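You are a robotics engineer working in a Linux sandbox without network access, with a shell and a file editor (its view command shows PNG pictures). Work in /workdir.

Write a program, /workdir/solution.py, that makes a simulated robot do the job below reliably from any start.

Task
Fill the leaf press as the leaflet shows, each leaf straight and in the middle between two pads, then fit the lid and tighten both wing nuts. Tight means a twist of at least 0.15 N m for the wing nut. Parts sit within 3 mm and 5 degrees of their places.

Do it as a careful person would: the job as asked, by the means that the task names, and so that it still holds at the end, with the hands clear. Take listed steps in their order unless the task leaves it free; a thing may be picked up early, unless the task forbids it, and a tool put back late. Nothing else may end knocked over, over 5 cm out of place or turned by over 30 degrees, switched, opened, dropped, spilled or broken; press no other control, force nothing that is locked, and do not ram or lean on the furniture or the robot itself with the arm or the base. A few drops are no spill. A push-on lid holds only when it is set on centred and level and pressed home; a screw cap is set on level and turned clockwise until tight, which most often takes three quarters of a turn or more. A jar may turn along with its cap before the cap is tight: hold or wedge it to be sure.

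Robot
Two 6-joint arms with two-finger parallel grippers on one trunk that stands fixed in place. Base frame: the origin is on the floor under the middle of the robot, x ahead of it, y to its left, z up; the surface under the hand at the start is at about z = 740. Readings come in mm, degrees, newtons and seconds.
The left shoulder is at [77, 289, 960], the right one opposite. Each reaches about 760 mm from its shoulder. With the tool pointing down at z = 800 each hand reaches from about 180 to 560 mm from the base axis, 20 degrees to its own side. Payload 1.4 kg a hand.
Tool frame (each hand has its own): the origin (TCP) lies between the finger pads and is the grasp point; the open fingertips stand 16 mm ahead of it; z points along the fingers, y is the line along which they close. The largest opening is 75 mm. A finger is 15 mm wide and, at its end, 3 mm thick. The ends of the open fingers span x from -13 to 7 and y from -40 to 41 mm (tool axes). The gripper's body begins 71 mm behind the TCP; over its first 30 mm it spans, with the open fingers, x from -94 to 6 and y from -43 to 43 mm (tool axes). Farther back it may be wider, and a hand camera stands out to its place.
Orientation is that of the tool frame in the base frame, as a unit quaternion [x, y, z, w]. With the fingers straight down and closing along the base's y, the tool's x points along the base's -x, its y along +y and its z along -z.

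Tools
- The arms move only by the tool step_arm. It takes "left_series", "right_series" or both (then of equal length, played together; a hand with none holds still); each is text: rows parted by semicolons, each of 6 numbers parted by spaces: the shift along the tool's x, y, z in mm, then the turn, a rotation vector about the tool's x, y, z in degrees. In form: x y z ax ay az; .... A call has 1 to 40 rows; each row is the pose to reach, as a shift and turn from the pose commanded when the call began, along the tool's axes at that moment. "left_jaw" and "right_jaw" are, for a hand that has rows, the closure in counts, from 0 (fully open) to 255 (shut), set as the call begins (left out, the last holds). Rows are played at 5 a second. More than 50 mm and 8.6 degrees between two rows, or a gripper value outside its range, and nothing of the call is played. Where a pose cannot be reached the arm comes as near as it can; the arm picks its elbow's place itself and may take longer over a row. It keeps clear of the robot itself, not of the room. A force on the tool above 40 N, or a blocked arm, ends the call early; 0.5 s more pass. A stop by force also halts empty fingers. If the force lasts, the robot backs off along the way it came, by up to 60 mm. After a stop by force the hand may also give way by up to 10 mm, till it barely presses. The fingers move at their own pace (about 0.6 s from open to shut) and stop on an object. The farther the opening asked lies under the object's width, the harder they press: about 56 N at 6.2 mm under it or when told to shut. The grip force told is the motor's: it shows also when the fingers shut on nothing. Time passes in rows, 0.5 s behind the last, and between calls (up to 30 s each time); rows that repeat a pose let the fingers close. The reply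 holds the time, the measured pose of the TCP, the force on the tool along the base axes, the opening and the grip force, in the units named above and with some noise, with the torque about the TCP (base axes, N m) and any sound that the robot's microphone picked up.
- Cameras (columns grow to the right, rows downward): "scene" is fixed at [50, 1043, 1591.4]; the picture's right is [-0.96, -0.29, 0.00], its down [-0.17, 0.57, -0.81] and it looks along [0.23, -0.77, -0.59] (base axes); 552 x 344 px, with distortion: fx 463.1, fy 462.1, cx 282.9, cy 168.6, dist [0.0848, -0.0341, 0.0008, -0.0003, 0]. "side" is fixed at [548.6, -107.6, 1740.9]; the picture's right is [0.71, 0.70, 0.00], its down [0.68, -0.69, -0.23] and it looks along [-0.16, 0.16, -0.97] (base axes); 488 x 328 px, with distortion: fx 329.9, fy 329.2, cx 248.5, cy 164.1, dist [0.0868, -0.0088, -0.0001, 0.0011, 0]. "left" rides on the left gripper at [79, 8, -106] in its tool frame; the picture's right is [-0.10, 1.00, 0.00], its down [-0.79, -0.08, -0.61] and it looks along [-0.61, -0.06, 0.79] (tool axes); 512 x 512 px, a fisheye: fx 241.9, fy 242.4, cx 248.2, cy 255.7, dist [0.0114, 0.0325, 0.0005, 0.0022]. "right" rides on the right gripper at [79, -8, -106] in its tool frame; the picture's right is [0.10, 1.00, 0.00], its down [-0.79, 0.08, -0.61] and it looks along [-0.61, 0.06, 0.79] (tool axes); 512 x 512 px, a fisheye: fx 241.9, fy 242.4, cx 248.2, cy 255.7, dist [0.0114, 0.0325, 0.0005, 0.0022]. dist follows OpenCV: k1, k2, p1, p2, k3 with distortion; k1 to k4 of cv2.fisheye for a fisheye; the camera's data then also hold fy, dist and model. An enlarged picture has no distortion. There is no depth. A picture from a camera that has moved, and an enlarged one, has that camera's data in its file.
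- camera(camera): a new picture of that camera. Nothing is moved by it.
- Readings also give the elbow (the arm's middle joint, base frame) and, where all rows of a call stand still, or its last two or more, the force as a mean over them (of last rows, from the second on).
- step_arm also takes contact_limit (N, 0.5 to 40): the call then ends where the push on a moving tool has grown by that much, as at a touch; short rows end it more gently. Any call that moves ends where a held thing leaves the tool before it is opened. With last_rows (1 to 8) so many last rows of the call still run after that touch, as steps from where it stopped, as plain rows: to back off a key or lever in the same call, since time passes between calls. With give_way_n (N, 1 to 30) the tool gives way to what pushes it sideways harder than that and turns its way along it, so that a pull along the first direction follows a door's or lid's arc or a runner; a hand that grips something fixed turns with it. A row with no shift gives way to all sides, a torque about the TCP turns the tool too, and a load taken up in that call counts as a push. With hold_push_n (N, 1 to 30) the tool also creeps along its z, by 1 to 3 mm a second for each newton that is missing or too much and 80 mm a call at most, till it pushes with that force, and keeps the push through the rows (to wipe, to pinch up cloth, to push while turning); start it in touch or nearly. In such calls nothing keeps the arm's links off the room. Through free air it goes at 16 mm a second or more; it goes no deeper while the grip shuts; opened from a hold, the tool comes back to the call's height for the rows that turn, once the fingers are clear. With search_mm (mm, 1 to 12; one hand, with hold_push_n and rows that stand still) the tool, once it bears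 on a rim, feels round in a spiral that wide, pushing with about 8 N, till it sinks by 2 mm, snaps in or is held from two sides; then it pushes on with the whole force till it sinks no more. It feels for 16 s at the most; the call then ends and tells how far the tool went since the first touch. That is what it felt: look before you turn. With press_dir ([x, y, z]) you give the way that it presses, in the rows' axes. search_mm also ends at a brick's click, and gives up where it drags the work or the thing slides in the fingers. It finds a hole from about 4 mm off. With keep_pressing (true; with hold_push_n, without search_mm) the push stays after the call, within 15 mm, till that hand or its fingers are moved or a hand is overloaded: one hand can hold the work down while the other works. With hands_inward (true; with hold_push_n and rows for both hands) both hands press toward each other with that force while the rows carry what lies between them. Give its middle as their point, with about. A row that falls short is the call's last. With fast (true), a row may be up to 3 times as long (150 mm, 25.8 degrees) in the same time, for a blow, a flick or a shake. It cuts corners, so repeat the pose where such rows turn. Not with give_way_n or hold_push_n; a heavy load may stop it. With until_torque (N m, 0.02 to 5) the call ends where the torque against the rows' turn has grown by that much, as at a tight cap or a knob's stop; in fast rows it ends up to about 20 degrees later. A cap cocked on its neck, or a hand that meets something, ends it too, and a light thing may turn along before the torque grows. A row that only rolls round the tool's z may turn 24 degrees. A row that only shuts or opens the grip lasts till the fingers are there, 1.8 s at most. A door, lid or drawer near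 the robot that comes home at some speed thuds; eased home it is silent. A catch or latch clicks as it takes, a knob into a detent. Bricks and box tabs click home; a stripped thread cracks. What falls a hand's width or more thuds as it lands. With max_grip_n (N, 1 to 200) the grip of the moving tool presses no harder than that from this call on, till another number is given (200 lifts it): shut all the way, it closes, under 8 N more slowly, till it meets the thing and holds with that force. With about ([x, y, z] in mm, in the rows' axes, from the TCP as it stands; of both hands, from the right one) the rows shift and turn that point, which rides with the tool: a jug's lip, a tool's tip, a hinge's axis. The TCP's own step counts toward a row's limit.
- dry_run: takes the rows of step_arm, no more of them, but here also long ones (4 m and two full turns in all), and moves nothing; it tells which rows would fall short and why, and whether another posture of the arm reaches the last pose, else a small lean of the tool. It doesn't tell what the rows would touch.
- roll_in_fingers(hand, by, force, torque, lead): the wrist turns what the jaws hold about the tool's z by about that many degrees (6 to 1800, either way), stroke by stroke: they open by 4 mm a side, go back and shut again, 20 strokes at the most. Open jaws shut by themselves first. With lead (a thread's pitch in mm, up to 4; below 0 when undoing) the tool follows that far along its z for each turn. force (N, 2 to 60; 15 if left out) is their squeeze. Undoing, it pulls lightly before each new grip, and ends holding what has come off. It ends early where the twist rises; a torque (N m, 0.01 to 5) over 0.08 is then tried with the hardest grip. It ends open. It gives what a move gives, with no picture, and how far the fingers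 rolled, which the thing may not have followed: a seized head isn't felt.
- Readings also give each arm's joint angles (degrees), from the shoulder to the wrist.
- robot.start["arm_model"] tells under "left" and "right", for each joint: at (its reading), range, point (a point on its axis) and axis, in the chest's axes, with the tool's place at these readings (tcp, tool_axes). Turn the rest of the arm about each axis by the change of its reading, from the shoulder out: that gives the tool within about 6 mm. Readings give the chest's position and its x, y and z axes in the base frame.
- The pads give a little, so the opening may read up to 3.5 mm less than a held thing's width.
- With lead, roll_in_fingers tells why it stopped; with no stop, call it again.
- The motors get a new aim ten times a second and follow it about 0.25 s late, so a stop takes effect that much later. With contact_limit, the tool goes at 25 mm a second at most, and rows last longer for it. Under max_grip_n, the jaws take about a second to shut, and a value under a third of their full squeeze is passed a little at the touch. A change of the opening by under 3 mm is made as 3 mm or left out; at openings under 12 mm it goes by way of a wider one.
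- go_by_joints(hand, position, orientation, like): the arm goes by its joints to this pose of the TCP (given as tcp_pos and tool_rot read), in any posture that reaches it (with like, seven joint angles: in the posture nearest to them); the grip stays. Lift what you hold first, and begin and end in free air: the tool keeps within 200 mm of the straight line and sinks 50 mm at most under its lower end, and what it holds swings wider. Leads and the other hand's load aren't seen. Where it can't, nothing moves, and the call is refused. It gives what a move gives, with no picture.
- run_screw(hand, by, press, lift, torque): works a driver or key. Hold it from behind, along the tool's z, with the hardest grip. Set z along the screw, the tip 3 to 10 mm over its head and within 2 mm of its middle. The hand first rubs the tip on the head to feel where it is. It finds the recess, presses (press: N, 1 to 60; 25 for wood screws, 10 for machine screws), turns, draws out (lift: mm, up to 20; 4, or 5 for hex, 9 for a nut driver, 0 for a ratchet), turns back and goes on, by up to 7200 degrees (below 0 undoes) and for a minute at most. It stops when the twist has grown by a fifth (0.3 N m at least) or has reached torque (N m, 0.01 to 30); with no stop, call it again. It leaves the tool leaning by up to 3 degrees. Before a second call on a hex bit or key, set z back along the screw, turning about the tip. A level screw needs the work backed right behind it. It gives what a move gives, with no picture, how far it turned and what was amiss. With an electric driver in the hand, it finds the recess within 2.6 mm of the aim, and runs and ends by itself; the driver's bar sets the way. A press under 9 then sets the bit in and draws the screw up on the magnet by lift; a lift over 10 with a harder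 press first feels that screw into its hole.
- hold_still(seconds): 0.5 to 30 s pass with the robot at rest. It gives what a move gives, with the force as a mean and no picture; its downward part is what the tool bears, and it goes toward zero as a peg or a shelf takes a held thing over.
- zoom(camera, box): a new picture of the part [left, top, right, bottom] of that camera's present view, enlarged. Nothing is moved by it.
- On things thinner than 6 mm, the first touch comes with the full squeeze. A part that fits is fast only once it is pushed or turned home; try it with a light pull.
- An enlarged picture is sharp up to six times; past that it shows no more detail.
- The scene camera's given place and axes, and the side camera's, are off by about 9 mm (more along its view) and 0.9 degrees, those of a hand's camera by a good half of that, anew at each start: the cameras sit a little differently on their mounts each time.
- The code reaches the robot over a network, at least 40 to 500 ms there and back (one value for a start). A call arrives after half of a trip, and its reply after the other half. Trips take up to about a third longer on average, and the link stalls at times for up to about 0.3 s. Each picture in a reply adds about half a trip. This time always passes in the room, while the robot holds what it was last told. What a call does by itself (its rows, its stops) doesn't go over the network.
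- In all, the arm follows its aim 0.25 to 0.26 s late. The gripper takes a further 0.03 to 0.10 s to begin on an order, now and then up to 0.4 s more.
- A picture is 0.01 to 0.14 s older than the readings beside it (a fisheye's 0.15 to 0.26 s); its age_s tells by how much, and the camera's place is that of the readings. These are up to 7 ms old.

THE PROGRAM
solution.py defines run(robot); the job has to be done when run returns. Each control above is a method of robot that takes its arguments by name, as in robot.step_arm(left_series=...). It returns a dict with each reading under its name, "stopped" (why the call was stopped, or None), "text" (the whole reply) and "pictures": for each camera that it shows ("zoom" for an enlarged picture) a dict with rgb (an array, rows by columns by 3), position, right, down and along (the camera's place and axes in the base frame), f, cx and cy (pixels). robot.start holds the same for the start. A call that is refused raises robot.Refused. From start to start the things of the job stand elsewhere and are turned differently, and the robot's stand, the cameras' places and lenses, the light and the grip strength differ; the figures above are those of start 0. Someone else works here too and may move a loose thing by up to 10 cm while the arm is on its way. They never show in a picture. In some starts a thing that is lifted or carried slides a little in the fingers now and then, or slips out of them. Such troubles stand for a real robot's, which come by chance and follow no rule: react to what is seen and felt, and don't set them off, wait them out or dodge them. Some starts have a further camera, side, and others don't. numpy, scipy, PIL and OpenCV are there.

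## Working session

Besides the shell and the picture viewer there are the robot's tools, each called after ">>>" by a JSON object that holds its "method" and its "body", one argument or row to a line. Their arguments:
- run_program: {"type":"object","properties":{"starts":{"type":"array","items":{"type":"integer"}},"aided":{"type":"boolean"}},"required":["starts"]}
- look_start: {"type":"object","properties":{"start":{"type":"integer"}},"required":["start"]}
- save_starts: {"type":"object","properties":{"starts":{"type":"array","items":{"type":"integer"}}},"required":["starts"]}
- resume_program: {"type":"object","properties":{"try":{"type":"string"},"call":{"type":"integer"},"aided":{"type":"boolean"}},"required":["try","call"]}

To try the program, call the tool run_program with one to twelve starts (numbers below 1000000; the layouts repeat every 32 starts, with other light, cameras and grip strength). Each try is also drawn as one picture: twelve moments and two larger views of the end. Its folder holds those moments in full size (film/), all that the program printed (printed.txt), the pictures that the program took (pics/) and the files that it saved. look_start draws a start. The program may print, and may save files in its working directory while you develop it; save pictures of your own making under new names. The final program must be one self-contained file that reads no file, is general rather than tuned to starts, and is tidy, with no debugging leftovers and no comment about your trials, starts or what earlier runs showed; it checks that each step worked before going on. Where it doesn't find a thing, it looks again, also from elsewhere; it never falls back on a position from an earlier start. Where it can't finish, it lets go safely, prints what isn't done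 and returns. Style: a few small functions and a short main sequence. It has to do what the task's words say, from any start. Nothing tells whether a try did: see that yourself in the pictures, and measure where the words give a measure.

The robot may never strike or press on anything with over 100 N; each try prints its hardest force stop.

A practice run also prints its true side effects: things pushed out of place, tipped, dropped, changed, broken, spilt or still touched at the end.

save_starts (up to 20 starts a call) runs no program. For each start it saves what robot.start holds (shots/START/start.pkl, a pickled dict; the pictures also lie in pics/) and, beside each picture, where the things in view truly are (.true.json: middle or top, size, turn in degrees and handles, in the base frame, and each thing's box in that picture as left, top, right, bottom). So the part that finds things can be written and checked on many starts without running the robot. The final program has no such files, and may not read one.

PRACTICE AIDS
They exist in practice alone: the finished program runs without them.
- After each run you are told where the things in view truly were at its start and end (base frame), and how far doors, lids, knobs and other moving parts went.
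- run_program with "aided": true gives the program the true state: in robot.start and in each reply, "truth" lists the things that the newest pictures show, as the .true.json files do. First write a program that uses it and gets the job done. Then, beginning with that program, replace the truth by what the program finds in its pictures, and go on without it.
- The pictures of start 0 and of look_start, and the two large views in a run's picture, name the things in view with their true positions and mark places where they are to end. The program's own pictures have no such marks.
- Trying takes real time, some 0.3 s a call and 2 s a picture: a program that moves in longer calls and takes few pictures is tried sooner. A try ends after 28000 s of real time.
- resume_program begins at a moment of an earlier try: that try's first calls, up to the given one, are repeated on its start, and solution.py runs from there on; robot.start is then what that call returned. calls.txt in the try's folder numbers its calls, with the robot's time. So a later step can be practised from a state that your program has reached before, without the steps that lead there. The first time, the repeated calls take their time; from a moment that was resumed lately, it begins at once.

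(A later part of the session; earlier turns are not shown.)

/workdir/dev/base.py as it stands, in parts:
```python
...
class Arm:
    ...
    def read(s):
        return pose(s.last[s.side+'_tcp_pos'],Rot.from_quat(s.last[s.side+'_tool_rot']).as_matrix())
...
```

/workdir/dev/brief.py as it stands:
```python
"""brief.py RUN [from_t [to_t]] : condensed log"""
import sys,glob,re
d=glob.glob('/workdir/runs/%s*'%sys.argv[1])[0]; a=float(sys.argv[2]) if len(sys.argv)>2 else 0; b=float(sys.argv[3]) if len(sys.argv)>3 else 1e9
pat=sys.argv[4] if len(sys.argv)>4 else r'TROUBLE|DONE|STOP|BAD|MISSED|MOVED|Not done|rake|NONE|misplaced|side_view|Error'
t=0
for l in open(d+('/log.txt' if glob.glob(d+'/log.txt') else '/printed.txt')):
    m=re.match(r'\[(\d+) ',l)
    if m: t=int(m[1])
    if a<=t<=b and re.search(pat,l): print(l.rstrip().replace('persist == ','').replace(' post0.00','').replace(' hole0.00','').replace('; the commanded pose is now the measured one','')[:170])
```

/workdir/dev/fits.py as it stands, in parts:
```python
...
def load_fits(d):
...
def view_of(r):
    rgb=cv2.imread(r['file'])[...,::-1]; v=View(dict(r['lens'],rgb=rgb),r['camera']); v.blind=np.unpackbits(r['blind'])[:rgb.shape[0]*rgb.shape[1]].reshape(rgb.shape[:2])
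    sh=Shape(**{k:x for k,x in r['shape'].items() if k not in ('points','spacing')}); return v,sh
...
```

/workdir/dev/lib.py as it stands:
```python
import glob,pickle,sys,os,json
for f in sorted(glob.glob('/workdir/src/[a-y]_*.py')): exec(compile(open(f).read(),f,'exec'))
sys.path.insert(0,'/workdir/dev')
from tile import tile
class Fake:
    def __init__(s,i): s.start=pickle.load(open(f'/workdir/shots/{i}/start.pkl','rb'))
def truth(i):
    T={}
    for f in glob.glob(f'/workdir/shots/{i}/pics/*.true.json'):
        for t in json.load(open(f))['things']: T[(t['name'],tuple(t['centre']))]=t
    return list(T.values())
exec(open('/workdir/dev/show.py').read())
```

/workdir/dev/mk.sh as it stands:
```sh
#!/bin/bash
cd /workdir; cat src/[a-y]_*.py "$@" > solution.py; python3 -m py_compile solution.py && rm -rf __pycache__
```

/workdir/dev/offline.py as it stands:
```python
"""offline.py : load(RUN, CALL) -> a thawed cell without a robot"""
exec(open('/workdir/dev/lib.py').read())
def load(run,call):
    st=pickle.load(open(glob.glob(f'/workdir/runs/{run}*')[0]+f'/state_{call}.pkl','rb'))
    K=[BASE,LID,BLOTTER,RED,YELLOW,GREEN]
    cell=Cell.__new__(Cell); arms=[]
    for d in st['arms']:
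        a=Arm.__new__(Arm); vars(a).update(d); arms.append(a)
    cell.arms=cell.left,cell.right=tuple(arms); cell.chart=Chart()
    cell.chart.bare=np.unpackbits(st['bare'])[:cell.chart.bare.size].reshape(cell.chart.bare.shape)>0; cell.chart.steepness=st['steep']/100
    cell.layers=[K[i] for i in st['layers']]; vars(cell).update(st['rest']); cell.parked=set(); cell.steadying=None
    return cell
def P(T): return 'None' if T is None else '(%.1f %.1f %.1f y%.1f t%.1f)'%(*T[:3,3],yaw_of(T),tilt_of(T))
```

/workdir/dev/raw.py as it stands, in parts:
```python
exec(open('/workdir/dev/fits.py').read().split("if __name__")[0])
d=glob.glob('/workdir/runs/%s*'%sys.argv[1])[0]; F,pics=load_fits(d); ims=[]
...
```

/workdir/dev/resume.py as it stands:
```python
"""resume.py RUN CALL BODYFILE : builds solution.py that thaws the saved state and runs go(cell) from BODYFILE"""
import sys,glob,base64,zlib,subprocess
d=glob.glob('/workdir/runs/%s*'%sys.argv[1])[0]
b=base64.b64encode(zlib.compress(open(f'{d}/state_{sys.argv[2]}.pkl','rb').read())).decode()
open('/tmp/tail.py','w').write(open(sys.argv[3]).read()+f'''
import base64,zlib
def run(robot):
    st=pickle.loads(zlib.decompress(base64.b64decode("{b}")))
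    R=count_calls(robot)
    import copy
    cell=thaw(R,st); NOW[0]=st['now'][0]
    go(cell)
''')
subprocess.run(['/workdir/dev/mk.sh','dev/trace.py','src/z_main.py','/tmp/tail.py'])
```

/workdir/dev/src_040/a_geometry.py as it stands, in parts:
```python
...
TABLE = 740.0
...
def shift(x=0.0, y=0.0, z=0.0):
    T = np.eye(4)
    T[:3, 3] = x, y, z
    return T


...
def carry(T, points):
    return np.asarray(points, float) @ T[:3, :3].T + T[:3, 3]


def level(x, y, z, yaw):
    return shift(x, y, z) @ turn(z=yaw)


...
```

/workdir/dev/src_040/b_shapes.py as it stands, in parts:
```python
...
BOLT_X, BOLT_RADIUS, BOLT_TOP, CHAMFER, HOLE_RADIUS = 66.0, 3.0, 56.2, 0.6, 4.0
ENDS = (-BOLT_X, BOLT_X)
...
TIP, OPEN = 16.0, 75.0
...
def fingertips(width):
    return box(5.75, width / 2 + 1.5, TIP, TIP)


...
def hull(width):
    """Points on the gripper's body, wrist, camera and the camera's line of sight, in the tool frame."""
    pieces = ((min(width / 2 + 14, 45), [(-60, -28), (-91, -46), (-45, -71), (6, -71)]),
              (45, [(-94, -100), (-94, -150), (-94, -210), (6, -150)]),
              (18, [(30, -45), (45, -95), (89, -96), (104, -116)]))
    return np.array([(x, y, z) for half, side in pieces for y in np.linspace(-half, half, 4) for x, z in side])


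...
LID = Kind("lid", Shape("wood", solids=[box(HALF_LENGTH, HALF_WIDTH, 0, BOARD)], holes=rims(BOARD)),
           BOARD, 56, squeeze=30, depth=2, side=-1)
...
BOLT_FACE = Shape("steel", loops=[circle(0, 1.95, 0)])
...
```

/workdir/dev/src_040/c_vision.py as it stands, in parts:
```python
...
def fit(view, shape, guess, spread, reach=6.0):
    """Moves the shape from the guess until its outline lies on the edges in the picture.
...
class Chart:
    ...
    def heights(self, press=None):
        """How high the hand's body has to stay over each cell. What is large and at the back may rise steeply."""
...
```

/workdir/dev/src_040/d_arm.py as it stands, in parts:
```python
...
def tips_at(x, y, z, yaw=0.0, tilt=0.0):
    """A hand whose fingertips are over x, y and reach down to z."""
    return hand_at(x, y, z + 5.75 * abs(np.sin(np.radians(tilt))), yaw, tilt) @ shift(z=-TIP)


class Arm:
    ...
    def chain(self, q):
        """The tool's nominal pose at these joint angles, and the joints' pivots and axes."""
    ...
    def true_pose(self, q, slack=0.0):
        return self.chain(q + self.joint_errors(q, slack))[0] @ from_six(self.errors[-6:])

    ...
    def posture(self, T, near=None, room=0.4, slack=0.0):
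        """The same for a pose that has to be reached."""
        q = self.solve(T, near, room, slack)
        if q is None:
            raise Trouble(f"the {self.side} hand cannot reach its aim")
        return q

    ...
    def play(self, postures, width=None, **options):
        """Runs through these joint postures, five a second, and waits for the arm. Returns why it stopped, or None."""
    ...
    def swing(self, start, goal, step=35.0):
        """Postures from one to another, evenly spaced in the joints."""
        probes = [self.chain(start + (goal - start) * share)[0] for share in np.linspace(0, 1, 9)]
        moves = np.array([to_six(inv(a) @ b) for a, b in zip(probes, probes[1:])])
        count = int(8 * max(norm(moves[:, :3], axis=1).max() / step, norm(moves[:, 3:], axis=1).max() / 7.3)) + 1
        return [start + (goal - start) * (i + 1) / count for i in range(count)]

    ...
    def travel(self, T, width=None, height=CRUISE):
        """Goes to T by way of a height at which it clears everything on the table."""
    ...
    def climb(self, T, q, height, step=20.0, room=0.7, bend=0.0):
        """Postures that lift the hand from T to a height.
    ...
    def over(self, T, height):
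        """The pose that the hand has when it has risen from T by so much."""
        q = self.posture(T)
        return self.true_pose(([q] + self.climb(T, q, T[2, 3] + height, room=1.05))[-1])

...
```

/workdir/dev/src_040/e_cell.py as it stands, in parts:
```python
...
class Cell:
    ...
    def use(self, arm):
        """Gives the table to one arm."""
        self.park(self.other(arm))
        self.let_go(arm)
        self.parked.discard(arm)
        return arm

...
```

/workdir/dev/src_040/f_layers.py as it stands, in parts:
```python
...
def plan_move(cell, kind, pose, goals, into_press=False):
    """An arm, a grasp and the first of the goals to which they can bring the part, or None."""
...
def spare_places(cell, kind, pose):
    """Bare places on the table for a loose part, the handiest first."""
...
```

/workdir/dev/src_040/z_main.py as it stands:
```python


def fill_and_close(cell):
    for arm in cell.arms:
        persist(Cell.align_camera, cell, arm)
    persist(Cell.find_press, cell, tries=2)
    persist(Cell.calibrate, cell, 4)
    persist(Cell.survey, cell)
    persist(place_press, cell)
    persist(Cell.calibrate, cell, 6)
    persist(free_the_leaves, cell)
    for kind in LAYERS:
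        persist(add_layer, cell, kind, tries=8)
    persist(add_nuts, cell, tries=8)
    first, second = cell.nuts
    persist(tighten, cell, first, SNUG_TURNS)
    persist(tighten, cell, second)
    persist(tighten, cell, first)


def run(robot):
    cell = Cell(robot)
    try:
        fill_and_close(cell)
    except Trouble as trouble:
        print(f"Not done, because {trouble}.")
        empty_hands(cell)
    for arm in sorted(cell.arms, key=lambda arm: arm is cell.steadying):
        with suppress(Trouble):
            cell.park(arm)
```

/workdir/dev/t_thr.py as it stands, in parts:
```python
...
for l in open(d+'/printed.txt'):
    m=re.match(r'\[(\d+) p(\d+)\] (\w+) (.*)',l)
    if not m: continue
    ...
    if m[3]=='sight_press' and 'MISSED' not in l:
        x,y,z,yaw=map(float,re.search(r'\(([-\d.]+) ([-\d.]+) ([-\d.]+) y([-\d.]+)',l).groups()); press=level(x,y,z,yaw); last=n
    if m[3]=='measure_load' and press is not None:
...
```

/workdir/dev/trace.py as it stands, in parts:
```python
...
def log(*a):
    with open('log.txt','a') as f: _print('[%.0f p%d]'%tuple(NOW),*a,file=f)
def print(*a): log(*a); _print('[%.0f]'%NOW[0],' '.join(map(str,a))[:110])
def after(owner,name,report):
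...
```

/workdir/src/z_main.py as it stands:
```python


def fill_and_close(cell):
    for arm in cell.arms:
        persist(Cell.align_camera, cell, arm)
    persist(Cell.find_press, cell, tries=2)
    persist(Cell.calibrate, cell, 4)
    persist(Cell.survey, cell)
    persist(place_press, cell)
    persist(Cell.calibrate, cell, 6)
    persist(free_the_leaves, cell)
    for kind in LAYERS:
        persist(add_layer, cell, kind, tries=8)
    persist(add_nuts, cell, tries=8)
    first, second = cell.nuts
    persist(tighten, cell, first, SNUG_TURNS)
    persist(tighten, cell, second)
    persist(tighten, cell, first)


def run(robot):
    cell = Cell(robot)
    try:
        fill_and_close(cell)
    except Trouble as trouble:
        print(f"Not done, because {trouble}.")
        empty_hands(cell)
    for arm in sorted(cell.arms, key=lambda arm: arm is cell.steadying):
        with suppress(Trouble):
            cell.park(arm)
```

View /workdir/view/t.png

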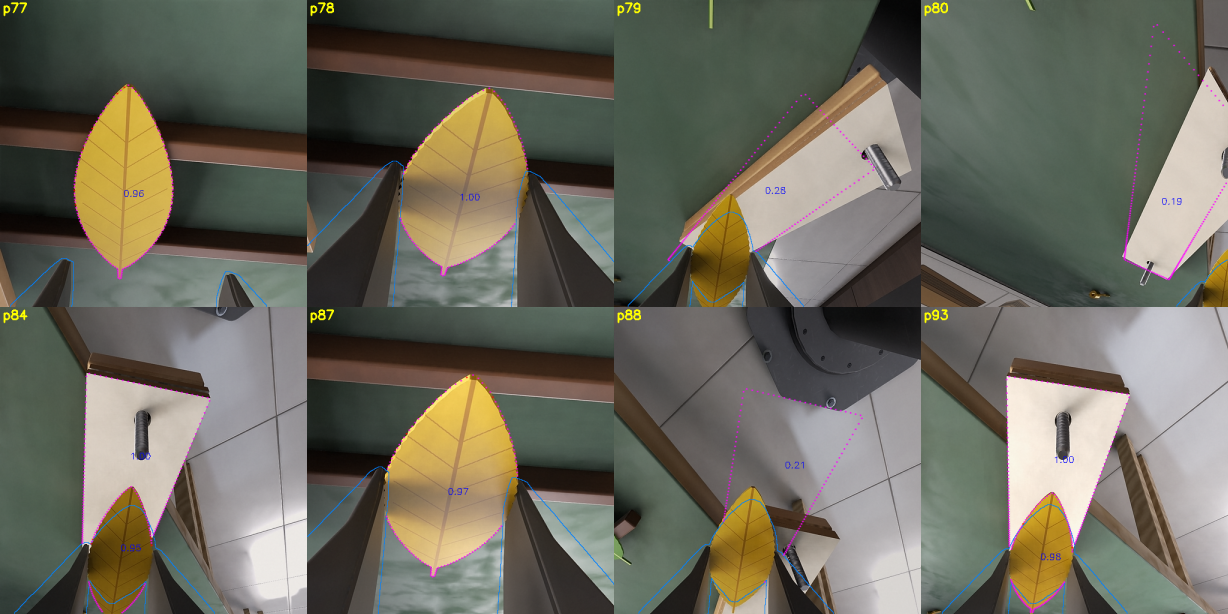

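```bash
cd /workdir; cat > /tmp/t1.py <<'E'
exec(open('/workdir/dev/offline.py').read())
cell=load('040_start60',370)
cell.misses=0
pose=level(592.9,-33.9,753,68.9); kind=LID
arm,grasp,goal=plan_move(cell,kind,pose,spare_places(cell,kind,pose))
print(arm.side,P(grasp),P(goal))
hand=level(596,-34,752.9,68.7)@grasp
q=arm.posture(hand); print(q)
arm.q=q
held=inv(grasp)
arm.q=arm.climb(hand,q,hand[2,3]+38,step=8.)[-1]
hand=goal@grasp
T=arm.over(hand,14); height=hand[2,3]+75
goalq=arm.posture(T)
rise,drop=arm.climb(arm.pose,arm.q,height,bend=35),arm.climb(T,goalq,height,bend=35)
print(len(rise))
path=arm.swing(rise[-1],(drop or [goalq])[-1])+drop[-2::-1]+[goalq]
for i,q in enumerate(path):
    R=arm.true_pose(q)
    hl=carry(R,hull(56)); tips=carry(R,fingertips(56)); lf=carry(R@held,kind.shape.points)
    print(i+1,q.round(),'tcp',R[:3,3].round(),'hull low',hl[hl[:,2].argmin()].round(),'tips',tips[:,2].min().round(),'lid',lf[lf[:,2].argmin()].round(), 'wrist',arm.chain(q)[1][3].round(),arm.chain(q)[1][4].round())
h=cell.chart.heights(cell.press)
im=np.clip((h-TABLE)*3,0,255).astype(np.uint8)[::-1,::-1]
cv2.imwrite('/workdir/view/h.png',cv2.resize(im,None,fx=2,fy=2))
E
python /tmp/t1.py; python - <<'E'
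from PIL import Image
import glob
a=Image.open('/workdir/runs/040_start60/film/07_832s.png').convert('RGB'); b=Image.open('/workdir/view/h.png').convert('RGB')
fs=sorted(glob.glob('/workdir/runs/040_start60/pics/*_right.png'))
print([f[-14:] for f in fs])
W=Image.new('RGB',(1700,1250)); W.paste(a,(0,0)); W.paste(b,(560,0))
for i,f in enumerate(fs[-4:-1]): W.paste(Image.open(f),(520*i,720))
W.save('/workdir/view/t.png')
E
```

```text
right (-9.9 0.0 14.1 y180.0 t142.0) (450.0 -180.0 740.0 y0.0 t0.0)
[ 17.60094386  69.41993065  50.03886908  40.95518198  61.67581462
 -41.14863433]
2
1 [ 18.  61.  52.  47.  66. -35.] tcp [585. -54. 830.] hull low [ 578. -107.  849.] tips 814.0 lid [652.  13. 813.] wrist [ 535. -148. 1050.] [ 595. -129.  995.]
2 [ 18.  56.  60.  42.  70. -30.] tcp [576. -65. 832.] hull low [ 563. -117.  852.] tips 815.0 lid [650.  -8. 812.] wrist [ 522. -152. 1052.] [ 582. -133.  998.]
3 [ 18.  51.  69.  38.  74. -24.] tcp [565. -78. 833.] hull low [ 546. -127.  854.] tips 816.0 lid [645. -30. 811.] wrist [ 506. -157. 1054.] [ 567. -138. 1000.]
4 [ 18.  47.  77.  34.  78. -18.] tcp [552. -91. 834.] hull low [ 528. -137.  855.] tips 817.0 lid [637. -53. 811.] wrist [ 488. -163. 1055.] [ 550. -143. 1002.]
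5 [ 18.  42.  85.  29.  82. -12.] tcp [ 538. -104.  834.] hull low [ 487. -118.  856.] tips 817.0 lid [594. -31. 811.] wrist [ 468. -170. 1055.] [ 531. -150. 1003.]
6 [18. 38. 93. 25. 86. -6.] tcp [ 521. -118.  834.] hull low [ 469. -126.  855.] tips 817.0 lid [586. -52. 812.] wrist [ 446. -177. 1054.] [ 510. -156. 1003.]
7 [ 18.  33. 101.  20.  90.  -1.] tcp [ 503. -133.  834.] hull low [ 450. -134.  854.] tips 817.0 lid [575. -75. 812.] wrist [ 423. -184. 1052.] [ 487. -164. 1002.]
8 [ 18.  28. 110.  16.  94.   5.] tcp [ 483. -148.  833.] hull low [ 430. -142.  852.] tips 816.0 lid [ 563. -100.  813.] wrist [ 397. -192. 1050.] [ 462. -172. 1000.]
9 [ 18.  24. 118.  12.  98.  11.] tcp [ 462. -164.  831.] hull low [ 410. -152.  850.] tips 815.0 lid [ 548. -125.  814.] wrist [ 370. -201. 1046.] [ 435. -180.  998.]
10 [ 18.  19. 126.   7. 102.  17.] tcp [ 440. -180.  829.] hull low [ 389. -162.  846.] tips 813.0 lid [ 530. -152.  815.] wrist [ 342. -210. 1042.] [ 407. -189.  994.]
11 [ 18.  19. 126.   7. 102.  17.] tcp [ 440. -180.  828.] hull low [ 389. -162.  845.] tips 812.0 lid [ 530. -152.  814.] wrist [ 342. -210. 1041.] [ 407. -189.  993.]
12 [ 18.  23. 128.   2. 102.  17.] tcp [ 440. -180.  808.] hull low [ 389. -162.  825.] tips 792.0 lid [ 530. -152.  794.] wrist [ 341. -210. 1021.] [ 407. -189.  974.]
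13 [ 18.  26. 129.  -2. 102.  17.] tcp [ 440. -180.  788.] hull low [ 389. -162.  805.] tips 772.0 lid [ 530. -152.  774.] wrist [ 341. -210. 1001.] [ 407. -189.  954.]
14 [ 18.  30. 129.  -7. 102.  17.] tcp [ 440. -180.  768.] hull low [ 389. -162.  785.] tips 752.0 lid [ 530. -152.  754.] wrist [ 341. -210.  981.] [ 407. -189.  934.]
['/000_right.png', '/055_right.png', '/058_right.png', '/061_right.png', '/076_right.png', '/079_right.png', '/083_right.png', '/135_right.png', '/138_right.png', '/176_right.png', '/242_right.png', '/367_right.png', '/421_right.png', '/583_right.png', '/586_right.png', '/590_right.png']
```

View /workdir/view/t.png

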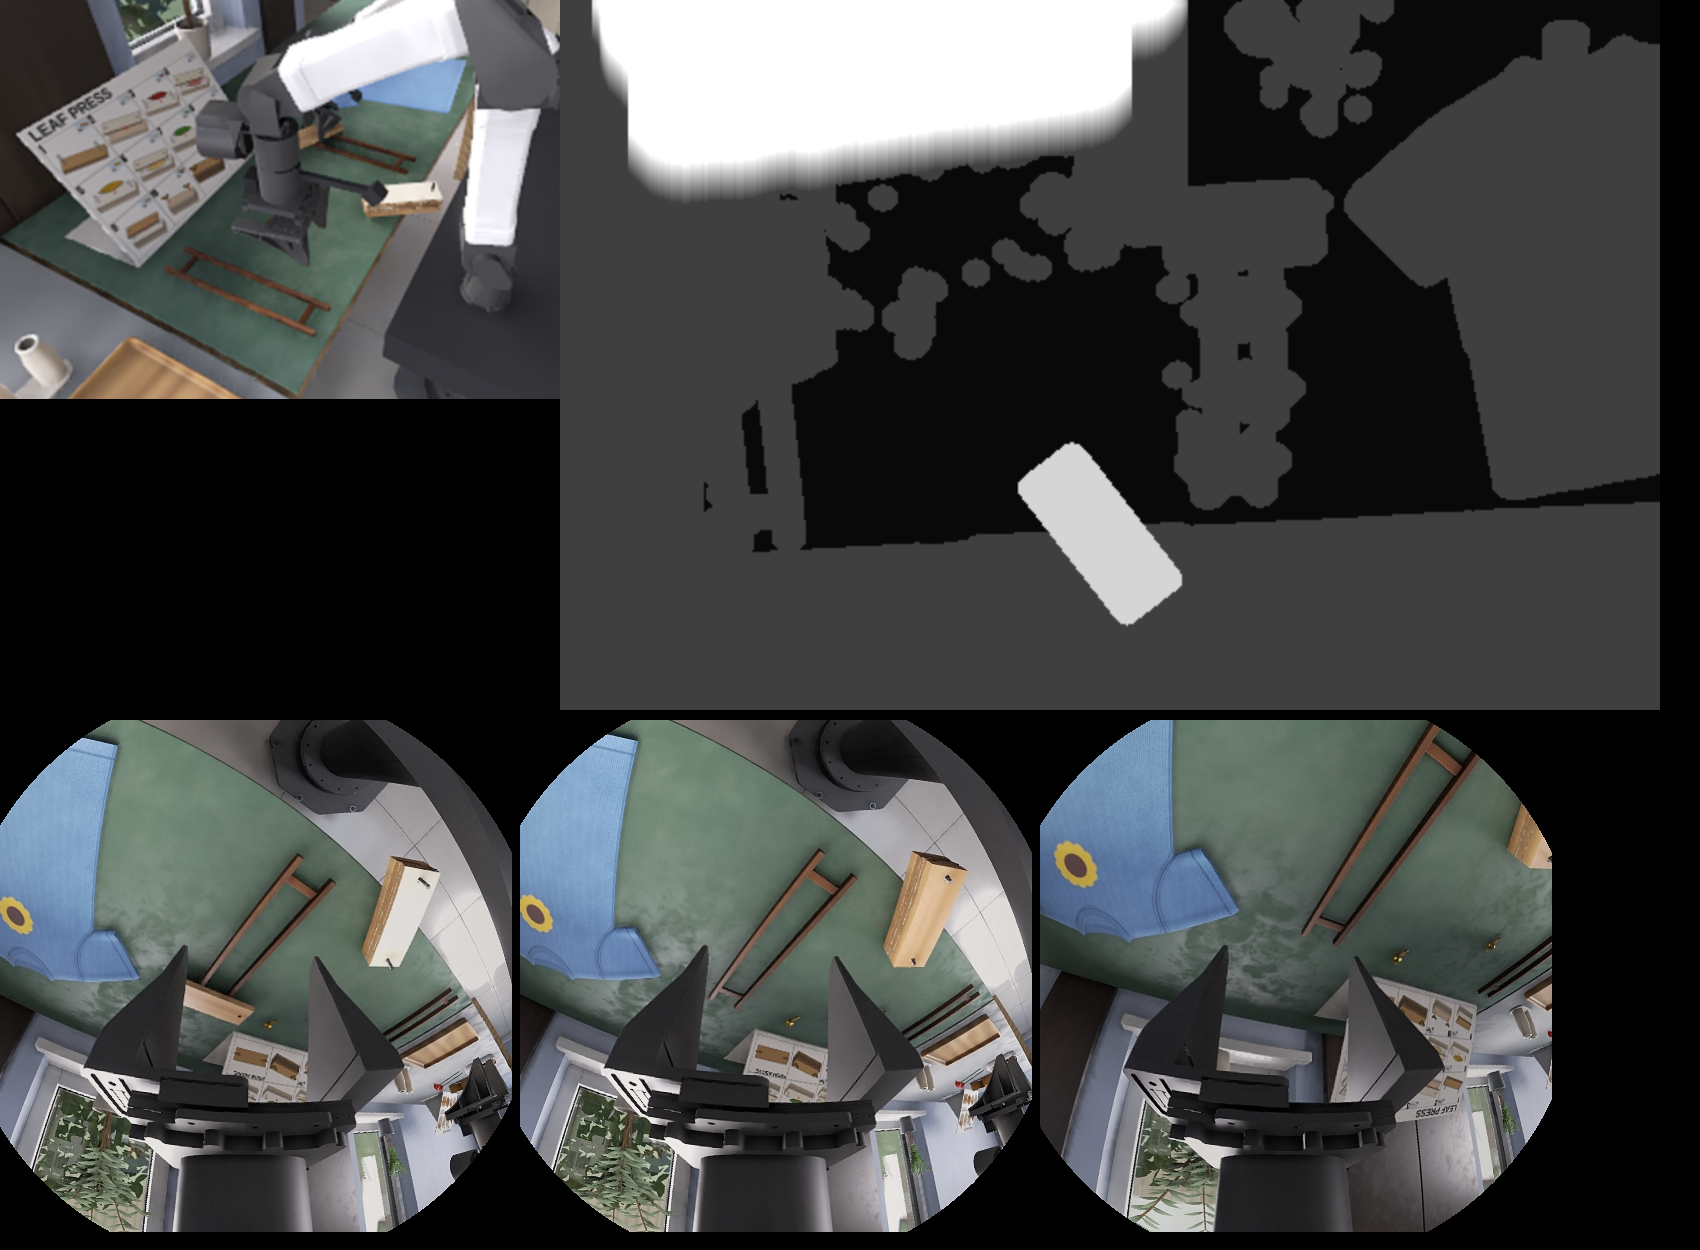

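```bash
cd /workdir; cat > /tmp/body.py <<'E'
def _step(r,arm,path,**k): return f'{arm.side} rows{len(path)} behind{r:.1f} pos{arm.pose[:3,3].round(1)} aim{arm.true_pose(arm.aim)[:3,3].round(1)} dq{(arm.q-arm.aim).round(1)} q{arm.q.round()} F{arm.force} t{arm.reply["t"]}'
after(Arm,'step',_step)
def go(cell):
    arm=cell.use(cell.right)
    grasp=tips_at(-10,0,-2,0,38)
    start=shift(z=40)@level(596,-34,752.9,68.7)@grasp
    goal=level(450,-180,740,0)@grasp
    for mode in ('split','half','whole'):
        log('MODE',mode)
        arm.travel(start,OPEN)
        T=arm.over(goal,14); height=goal[2,3]+75
        g=arm.posture(T)
        rise,drop=arm.climb(arm.pose,arm.q,height,bend=35),arm.climb(T,g,height,bend=35)
        arm.aim=arm.q
        arm.play(rise)
        sw=arm.swing(arm.aim,drop[-1])
        if mode=='split':
            arm.play(sw)
            for q in drop[-2::-1]+[g]: arm.play([q])
        elif mode=='half':
            arm.play(sw[:5]); arm.play(sw[5:]); arm.play(drop[-2::-1]+[g,g])
        else:
            arm.play(sw+drop[-2::-1]+[g,g])
    arm.rise(60)
E
python dev/resume.py 040_start60 370 /tmp/body.py
```

```text
(no output)
```

>>> {"method": "resume_program", "body": {
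  "try": "040_start60",
  "call": 370
}}

```text
start 60: the program ran to its end; ended at 717 s after 24 calls; force stops 0; side effects: none; picture: runs/041_start60/film.png
truly, at the start (base frame, mm): press base middle [357.0, 120.0, 769.0], turned 61.0 degrees; blotting pad middle [318.0, 398.0, 754.0], turned -88.0 degrees; red oak leaf middle [419.0, -69.0, 753.0], turned -90.0 degrees; blotting pad middle [403.0, 401.0, 754.0], turned -88.0 degrees; yellow beech leaf middle [504.0, -68.0, 753.0], turned -90.0 degrees; blotting pad middle [488.0, 404.0, 754.0], turned -88.0 degrees; green salal leaf middle [334.0, -69.0, 753.0], turned -90.0 degrees; blotting pad middle [573.0, 406.0, 754.0], turned -88.0 degrees; press lid middle [589.0, -67.0, 758.0], turned -90.0 degrees; wing nut middle [486.0, 237.0, 746.0], turned -174.0 degrees; wing nut middle [603.0, 83.0, 746.0], turned -169.0 degrees; pad rest middle [445.0, 402.0, 746.0], turned -88.0 degrees; leaf rest middle [462.0, -68.0, 746.0], turned -90.0 degrees; blue t-shirt middle [548.0, -469.0, 742.0], its own corners (two of the hem, then the upper outer ends) [[296.0, -336.0, 742.0], [342.0, -666.0, 742.0], [697.0, -703.0, 743.0], [627.0, -203.0, 743.0]], the middle of its top edge [749.0, -441.0, 742.0], 100% lying open; leaf press leaflet middle [758.0, 248.0, 873.0], turned -87.0 degrees
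truly, at the end (base frame, mm): press base middle [276.0, 64.0, 769.0], turned 34.0 degrees; blotting pad middle [276.0, 65.0, 763.0], turned 35.0 degrees; red oak leaf middle [276.0, 66.0, 760.0], turned -146.0 degrees; blotting pad middle [276.0, 66.0, 756.0], turned -146.0 degrees; yellow beech leaf middle [276.0, 65.0, 766.0], turned -146.0 degrees; blotting pad middle [275.0, 64.0, 769.0], turned 34.0 degrees; green salal leaf middle [276.0, 65.0, 772.0], turned -146.0 degrees; blotting pad middle [276.0, 64.0, 776.0], turned 34.0 degrees; press lid middle [589.0, -67.0, 758.0], turned -90.0 degrees; wing nut middle [486.0, 237.0, 746.0], turned -174.0 degrees; wing nut middle [603.0, 83.0, 746.0], turned -169.0 degrees; leaf rest middle [462.0, -68.0, 746.0], turned -90.0 degrees; pad rest middle [445.0, 402.0, 746.0], turned -88.0 degrees; blue t-shirt middle [548.0, -469.0, 742.0], its own corners (two of the hem, then the upper outer ends) [[296.0, -336.0, 742.0], [342.0, -666.0, 742.0], [697.0, -703.0, 743.0], [627.0, -203.0, 743.0]], the middle of its top edge [749.0, -441.0, 742.0], 100% lying open; oak tray middle [425.0, 690.0, 751.0], turned -90.0 degrees
```

```bash
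cd /workdir; cat runs/041_start60/log.txt | cut -c1-220
```

```text
[679 p2] step left rows13 behind3.1 pos[290.  397.1 928.1] aim[290. 400. 930.] dq[ 0.2 -0.   0.5 -0.3 -0.3  0.5] q[-17.   6. 110.  63.  93.  -4.] F[-0.4 -1.  -0.7] t679.0
[679 p2] MODE split
[683 p2] step right rows18 behind8.1 pos[582.6 -54.  802.2] aim[588.8 -52.5 807. ] dq[ 0.1 -0.8  2.4 -0.8 -0.1 -0.3] q[ 17.  63.  54.  45.  61. -42.] F[ 0.1 -0.3  0.4] t683.3
[685 p2] step right rows3 behind8.3 pos[582.6 -53.9 802.2] aim[588.8 -52.5 807. ] dq[ 0.1 -0.7  2.2 -0.6 -0.1 -0.3] q[ 17.  63.  54.  45.  61. -42.] F[ 0.8 -0.4 -0.9] t684.6
[685 p2] travel right off [-6.2 -1.5 -4.9] q[ 17.  63.  54.  45.  61. -42.]
[686 p2] step right rows2 behind2.6 pos[585.  -53.6 829.3] aim[582.6 -53.9 829.1] dq[-0.1  0.8 -1.5  0.7 -0.1 -0. ] q[ 17.  62.  49.  50.  61. -42.] F[-2.5 -1.  -0.5] t685.6
[688 p2] step right rows10 behind1.1 pos[ 431.  -180.6  829.1] aim[ 430.1 -180.   829.1] dq[-0.1 -0.   0.3 -0.6 -0.  -0. ] q[ 18.  18. 129.   6. 102.  17.] F[ 1.7 -0.5 -0.6] t688.3
[689 p2] step right rows1 behind1.8 pos[ 431.4 -180.4  827.6] aim[ 430.1 -180.   828.1] dq[-0.2  0.1  0.2 -0.8 -0.2 -0. ] q[ 18.  18. 129.   6. 102.  17.] F[-0.2 -0.5  0.9] t689.2
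[690 p2] step right rows1 behind2.4 pos[ 432.6 -180.1  808.6] aim[ 430.1 -180.   808.1] dq[-0.1  0.3 -0.6  0.3  0.   0.1] q[ 18.  21. 129.   2. 102.  17.] F[-0.7  0.4  1.3] t690.1
[691 p2] step right rows1 behind4.0 pos[ 433.8 -178.7  788.7] aim[ 430.1 -180.   788.1] dq[ 0.1  0.4 -0.7  0.   0.1  0.1] q[ 18.  25. 130.  -3. 102.  17.] F[0.1 0.  1.2] t691.0
[692 p2] step right rows1 behind2.9 pos[ 433.  -179.5  767.8] aim[ 430.1 -180.   768.1] dq[-0.1  0.5 -0.8  0.4  0.   0. ] q[ 18.  29. 131.  -7. 102.  17.] F[1.  0.1 1.2] t691.9
[692 p2] MODE half
[693 p2] step right rows4 behind2.2 pos[ 433.  -179.5  846.5] aim[ 433.  -179.5  845. ] dq[ 0.1 -0.6  0.9 -1.3  0.1  0. ] q[ 18.  15. 127.  10. 102.  17.] F[ 0.4  0.6 -1. ] t693.4
[697 p2] step right rows13 behind4.0 pos[588.6 -50.7 811.1] aim[588.8 -52.5 807. ] dq[ 0.1 -0.9  1.  -0.8  0.   0.2] q[ 17.  63.  52.  45.  61. -42.] F[1.8 0.3 0.4] t696.6
[698 p2] step right rows1 behind7.2 pos[585.9 -50.9 822.4] aim[588.6 -50.7 829.1] dq[ 0.1  0.4  0.5 -0.1 -0.1 -0.2] q[ 17.  62.  51.  48.  61. -42.] F[-1.5  0.1 -0.7] t697.5
[699 p2] step right rows3 behind3.3 pos[586.7 -50.9 826.5] aim[588.6 -50.7 829.1] dq[ 0.1 -0.1  0.7 -0.2  0.1 -0.2] q[ 17.  62.  51.  48.  61. -42.] F[ 0.6  0.2 -1.2] t698.8
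[700 p2] step right rows5 behind4.3 pos[ 525.5 -111.3  830.3] aim[ 527.  -108.8  833.9] dq[-0.  -0.   0.9 -0.7  0.2 -0.2] q[ 18.  40.  90.  27.  82. -13.] F[ 2.5  0.3 -0.6] t700.5
[702 p2] step right rows5 behind2.2 pos[ 430.6 -181.3  827.4] aim[ 430.1 -180.   829.1] dq[-0.1  0.1  0.6 -1.1 -0.2 -0.4] q[ 18.  18. 129.   6. 102.  17.] F[2.3 0.3 0. ] t702.2
[704 p2] step right rows5 behind4.6 pos[ 426.9 -183.2  766.4] aim[ 430.1 -180.   768.1] dq[-0.2 -0.2  0.8 -0.3 -0.  -0.3] q[ 18.  28. 132.  -8. 102.  17.] F[-0.4  0.9  0.3] t703.9
[704 p2] MODE whole
[705 p2] step right rows4 behind4.3 pos[ 429.6 -180.6  846.3] aim[ 426.9 -183.2  845. ] dq[ 0.3  0.2 -0.5 -0.1 -0.   0.1] q[ 18.  15. 127.  11. 102.  17.] F[ 1.5  0.2 -1.7] t705.4
[709 p2] step right rows13 behind10.6 pos[596.4 -47.5 812.3] aim[588.8 -52.5 807. ] dq[ 0.1  1.4 -3.7  1.1  0.   0.1] q[ 17.  65.  48.  46.  61. -42.] F[2.5 1.  0.5] t708.6
[710 p2] step right rows3 behind5.8 pos[593.3 -48.9 808.4] aim[588.8 -52.5 807. ] dq[ 0.1  1.3 -2.6  0.8 -0.1  0.1] q[ 17.  65.  49.  46.  61. -42.] F[2.6 0.1 1.2] t709.9
[711 p2] step right rows1 behind4.1 pos[590.1 -49.8 826. ] aim[593.3 -48.9 828.4] dq[ 0.  -0.3  0.9  0.   0.  -0.2] q[ 17.  64.  47.  50.  61. -42.] F[3.5 0.9 0.3] t710.8
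[714 p2] step right rows15 behind6.8 pos[ 424.4 -182.3  766.7] aim[ 430.1 -180.   768.1] dq[ 0.1 -0.4  0.6  0.9 -0.  -0. ] q[ 18.  28. 132.  -7. 102.  17.] F[-0.5 -0.4  0.2] t714.5
[717 p2] step right rows8 behind4.8 pos[ 427.5 -182.2  829.5] aim[ 424.4 -182.3  826.7] dq[-0.3 -0.4  0.2 -1.  -0.2  0. ] q[ 18.  17. 129.   6. 102.  17.] F[-0.5  0.6 -0.1] t716.8
```

```bash
cd /workdir; python dev/brief.py 040_start104 723 1004 '.' | cut -c1-150; python dev/fits.py 040_start104 143 144 145 146; grep -h "seat_nut" runs/040_*/log.txt | awk '{print $5}' | sort | uniq -c;  grep -h "fit_tip" runs/040_*/log.txt | cut -c1-60
```

```text
[723 p128] sight_press left (381.5 -3.0 742.3 y89.9 t0.0) top(380.9 -2.0 744.7 y89.7 t0.5) s0.99 bolts 0.78 tip1.00 off[ 1.   0.6  2.3 -0.2]
[723 p128] lies_right lid OK [ 1.66  0.4   1.67 -0.12 -0.26 -0.16] s0.97 r0.13 hole0.50
[723 p128] DONE add_layer lid call 384 cpu 52
[727 p130] sight_nut left [515.71 417.43] -> None
[727 p131] sight_nut left [562. 418.] -> None
[727 p132] sight_nut left [569.79  50.11] -> (576.8 54.5 753.2 y-66.7 t115.4)
[743 p133] sight_nut left [568.51  50.94] -> (577.4 54.3 748.9 y-66.7 t116.2)
[758 p133] grip_nut left rel0 tilt35 w7.6
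[773 p134] sight_nut left [482.25 164.02] -> (487.0 163.9 747.8 y-117.1 t90.9)
[779 p135] sight_nut left [478.14 168.47] -> (485.9 165.0 747.0 y-117.2 t88.9)
[793 p135] grip_nut left rel0 tilt0 w12.2
[807 p136] sight_nut left [484.27 168.22] -> (483.8 174.6 752.2 y-93.0 t115.8)
[812 p137] sight_nut left [474.86 175.15] -> (483.4 175.3 749.4 y-93.2 t115.8)
[826 p137] grip_nut left rel0 tilt0 w13.2
[841 p138] sight_nut left [481.91 168.61] -> (483.0 171.1 752.8 y-111.8 t115.5)
[845 p139] sight_nut left [474.6 174.4] -> (483.5 169.9 749.3 y-111.9 t116.0)
[855 p139] grip_nut left rel90 tilt47 w37.6
[872 p140] sight_nut left [480.55 179.19] -> (482.5 172.9 742.6 y177.4 t1.7)
[875 p141] sight_nut left [482.8  172.81] -> (482.4 172.7 739.1 y-2.3 t1.0)
[887 p141] grip_nut left rel-180 tilt0 w13.9
[887 p142] measure_load [ 1.45 -1.12  0.86 -0.76 -0.46  0.03] w13.9 s1.00 r0.07
[894 p143] sight_press left (378.0 -1.7 741.7 y91.9 t0.0) top(379.8 -0.1 743.4 y89.8 t1.3) s1.00 bolts 0.95 tip1.00 off[ 1.5 -2.   2.  -2.1]
[894 p144] measure_load [-0.36  0.03  0.55  0.02 -0.1   0.02] w13.9 s1.00 r0.07
[894 p144] fit_tip [0. 0. 0.]
[907 p144] land left from 822.8 got 813.7 lateral [1.2 0.1] F[-2.2  0.6 -0.1]
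[918 p144] land left from 817.2 got 816.2 lateral [-0.7 -0.2] F[-0.4  0.5  0.1]
[926 p144] land left from 817.2 got 815.9 lateral [ 0.3 -0.1] F[-1.2  1.2  0.4]
[936 p144] land left from 817.2 got 815.9 lateral [ 0.1 -0.5] F[ 0.7 -0.7  2.3]
[948 p144] land left from 817.2 got 815.6 lateral [ 0.8 -0.5] F[-0.9 -0.2  2.4]
[960 p144] land left from 817.2 got 815.5 lateral [ 1.2 -0.8] F[0.9 0.3 3.9]
[971 p144] land left from 817.2 got 815.5 lateral [-2.1 -0. ] F[ 0.9 -0.8  2.1]
[982 p144] land left from 817.2 got 815.7 lateral [ 2.  -0.8] F[-0.5  0.8  3. ]
[994 p144] land left from 817.2 got 815.3 lateral [ 2.1 -2.4] F[-1.1  1.2  3.4]
[994 p144] seat_nut left False at [ 0.6 -2.5 -0.3]
[1003 p145] sight_press left (378.8 -2.4 741.9 y91.2 t0.0) top(381.1 -1.2 743.3 y89.1 t1.0) s0.99 bolts 0.83 tip0.83 off[ 1.1 -2.3  1.6 -2. ]
[1003 p146] measure_load [-0.02 -0.04  0.05 -0.11 -0.33  0.06] w13.9 s1.00 r0.07
[1003 p146] fit_tip [0. 0. 0.]
      2 False
     21 True
[677 p134] fit_tip [-0.  -1.8 -0. ]
[777 p144] fit_tip [-0.7 -0.   0. ]
[1039 p144] fit_tip [0.6 0.6 0. ]
[1134 p157] fit_tip [0.5 0.4 0. ]
[750 p136] fit_tip [0.5 0.9 0. ]
[845 p148] fit_tip [-0.2  1.2  0. ]
[998 p161] fit_tip [0.9 1.  0. ]
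[1100 p172] fit_tip [0.8 0.5 0. ]
[894 p144] fit_tip [0. 0. 0.]
[1003 p146] fit_tip [0. 0. 0.]
[1219 p160] fit_tip [ 1.1  0.8 -0. ]
[1331 p173] fit_tip [-0.9  0.7 -0. ]
[875 p154] fit_tip [0.5 0.2 0. ]
[1057 p178] fit_tip [ 0.6  0.5 -0. ]
[838 p147] fit_tip [-1.5  1.1  0. ]
[995 p160] fit_tip [-0.3 -1.9  0. ]
[1126 p170] fit_tip [0.4 0.8 0. ]
[1310 p189] fit_tip [0.9 0.5 0. ]
[765 p127] fit_tip [-0.6  0.6  0. ]
[812 p147] fit_tip [0.5 0.4 0. ]
[971 p177] fit_tip [1. 1. 0.]
[761 p128] fit_tip [0.4 0.4 0. ]
[937 p145] fit_tip [-0.5  1.   0. ]
```

View /workdir/view/t.png

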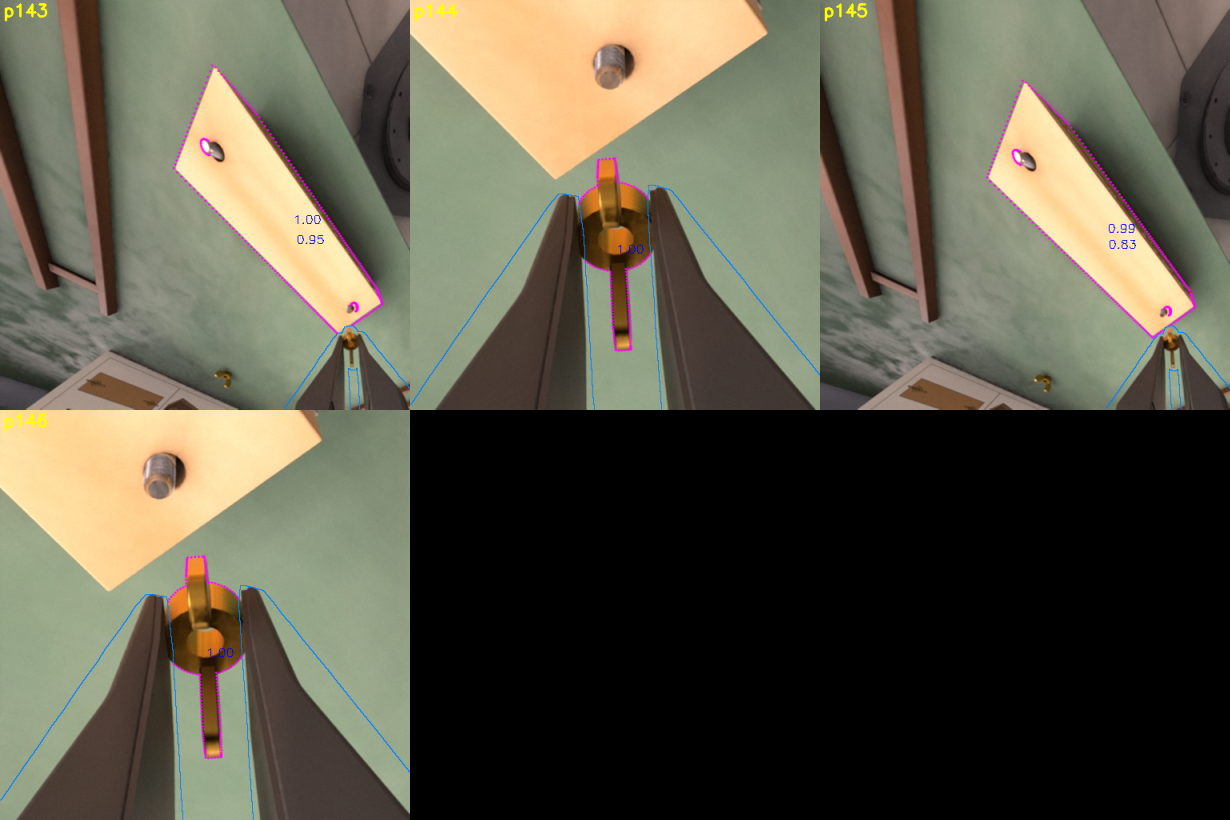

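```bash
cd /workdir; cat dev/fits.py; cat > /tmp/t2.py <<'E'
import sys,re
sys.argv=['x']; __name__='m'; exec(open('/workdir/dev/fits.py').read())
import time
def fit_tip2(view, tip, grid=(0,-2,2,-4,4,-6,6),w=0.01):
    fits = [fit(view, BOLT_FACE, shift(*tip + [x, y, 0]), (2, 2, 0.05, 0.05, 0.05, 0.05), reach=1.2)
            for x, y in product(grid, repeat=2)]
    fits.sort(key=lambda found: found.roughness + w * norm(found.pose[:3, 3] - tip))
    out=[]
    for f in fits:
        d=f.pose[:2,3]-tip[:2]
        if all(norm(d-o[0])>0.5 for o in out): out.append((d,f.roughness))
    return out[:3]
for d in sorted(glob.glob('/workdir/runs/040_*')):
    L=open(d+'/log.txt').read().split('\n'); run=os.path.basename(d)
    F=None
    for i,l in enumerate(L):
        if 'fit_tip' in l:
            n=int(re.search(r' p(\d+)\]',l)[1]); sp=[x for x in L[:i] if 'sight_press' in x][-1]
            m=re.search(r'\(([-\d.]+) ([-\d.]+) ([-\d.]+) y([-\d.]+)',sp); press=level(*map(float,m.groups()))
            F=F or load_fits(run); f=[f for f in F if f['n']==n][0]; v=view_of(run,f) if view_of.__code__.co_argcount==2 else view_of(f)
            v.blind[:]=0
            tip=min((carry(press,[e,0,BOLT_TOP]) for e in ENDS),key=lambda p:norm(p-f['pose'][:3,3]))
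            t=time.time(); r=fit_tip2(v,tip)
            print(run,n,l.split('fit_tip')[1],'|',' '.join('%s %.2f'%(a.round(1),b) for a,b in r),'%.1fs'%(time.time()-t), sp[sp.find('bolts'):])
E
python /tmp/t2.py
```

```text
exec(open('/workdir/dev/lib.py').read())
def load_fits(d):
    pics=[p for p in sorted(glob.glob(d+'/pics/*.png'),key=lambda p:int(os.path.basename(p).split('_')[0])) if int(os.path.basename(p).split('_')[0])>0]
    out=[]
    with open(d+'/fits.pkl','rb') as f:
        while 1:
            try: r=pickle.load(f)
            except EOFError: break
            r['file']=pics[r['n']-1] if r['n']<=len(pics) else None; out.append(r)
    return out,pics
def view_of(r):
    rgb=cv2.imread(r['file'])[...,::-1]; v=View(dict(r['lens'],rgb=rgb),r['camera']); v.blind=np.unpackbits(r['blind'])[:rgb.shape[0]*rgb.shape[1]].reshape(rgb.shape[:2])
    sh=Shape(**{k:x for k,x in r['shape'].items() if k not in ('points','spacing')}); return v,sh
if __name__=='__main__':
    d=glob.glob('/workdir/runs/%s*'%sys.argv[1])[0]; F,pics=load_fits(d); ims=[]
    for n in map(int,sys.argv[2:]):
        rs=[r for r in F if r['n']==n]; im=None
        if not rs: im=cv2.imread(pics[n-1])
        for mat in dict.fromkeys(r['shape']['material'] for r in rs):
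            r=max((r for r in rs if r['shape']['material']==mat),key=lambda r:r['score']); v,sh=view_of(r); f=Fit(r['pose'],r['matched']); im=show(v,sh,f,im)
        cv2.putText(im,'p%d'%n,(4,20),0,.7,(0,255,255),2); ims.append(im)
    k=len(ims); tile(ims,'/workdir/view/t.png',min(k,3 if k<7 else 4),1.0 if k<3 else .8 if k<7 else .6)Traceback (most recent call last):
  File "/tmp/t2.py", line 20, in <module>
    F=F or load_fits(run); f=[f for f in F if f['n']==n][0]; v=view_of(run,f) if view_of.__code__.co_argcount==2 else view_of(f)
           ~~~~~~~~~^^^^^
  File "<string>", line 5, in load_fits
FileNotFoundError: [Errno 2] No such file or directory: '040_start100/fits.pkl'
```

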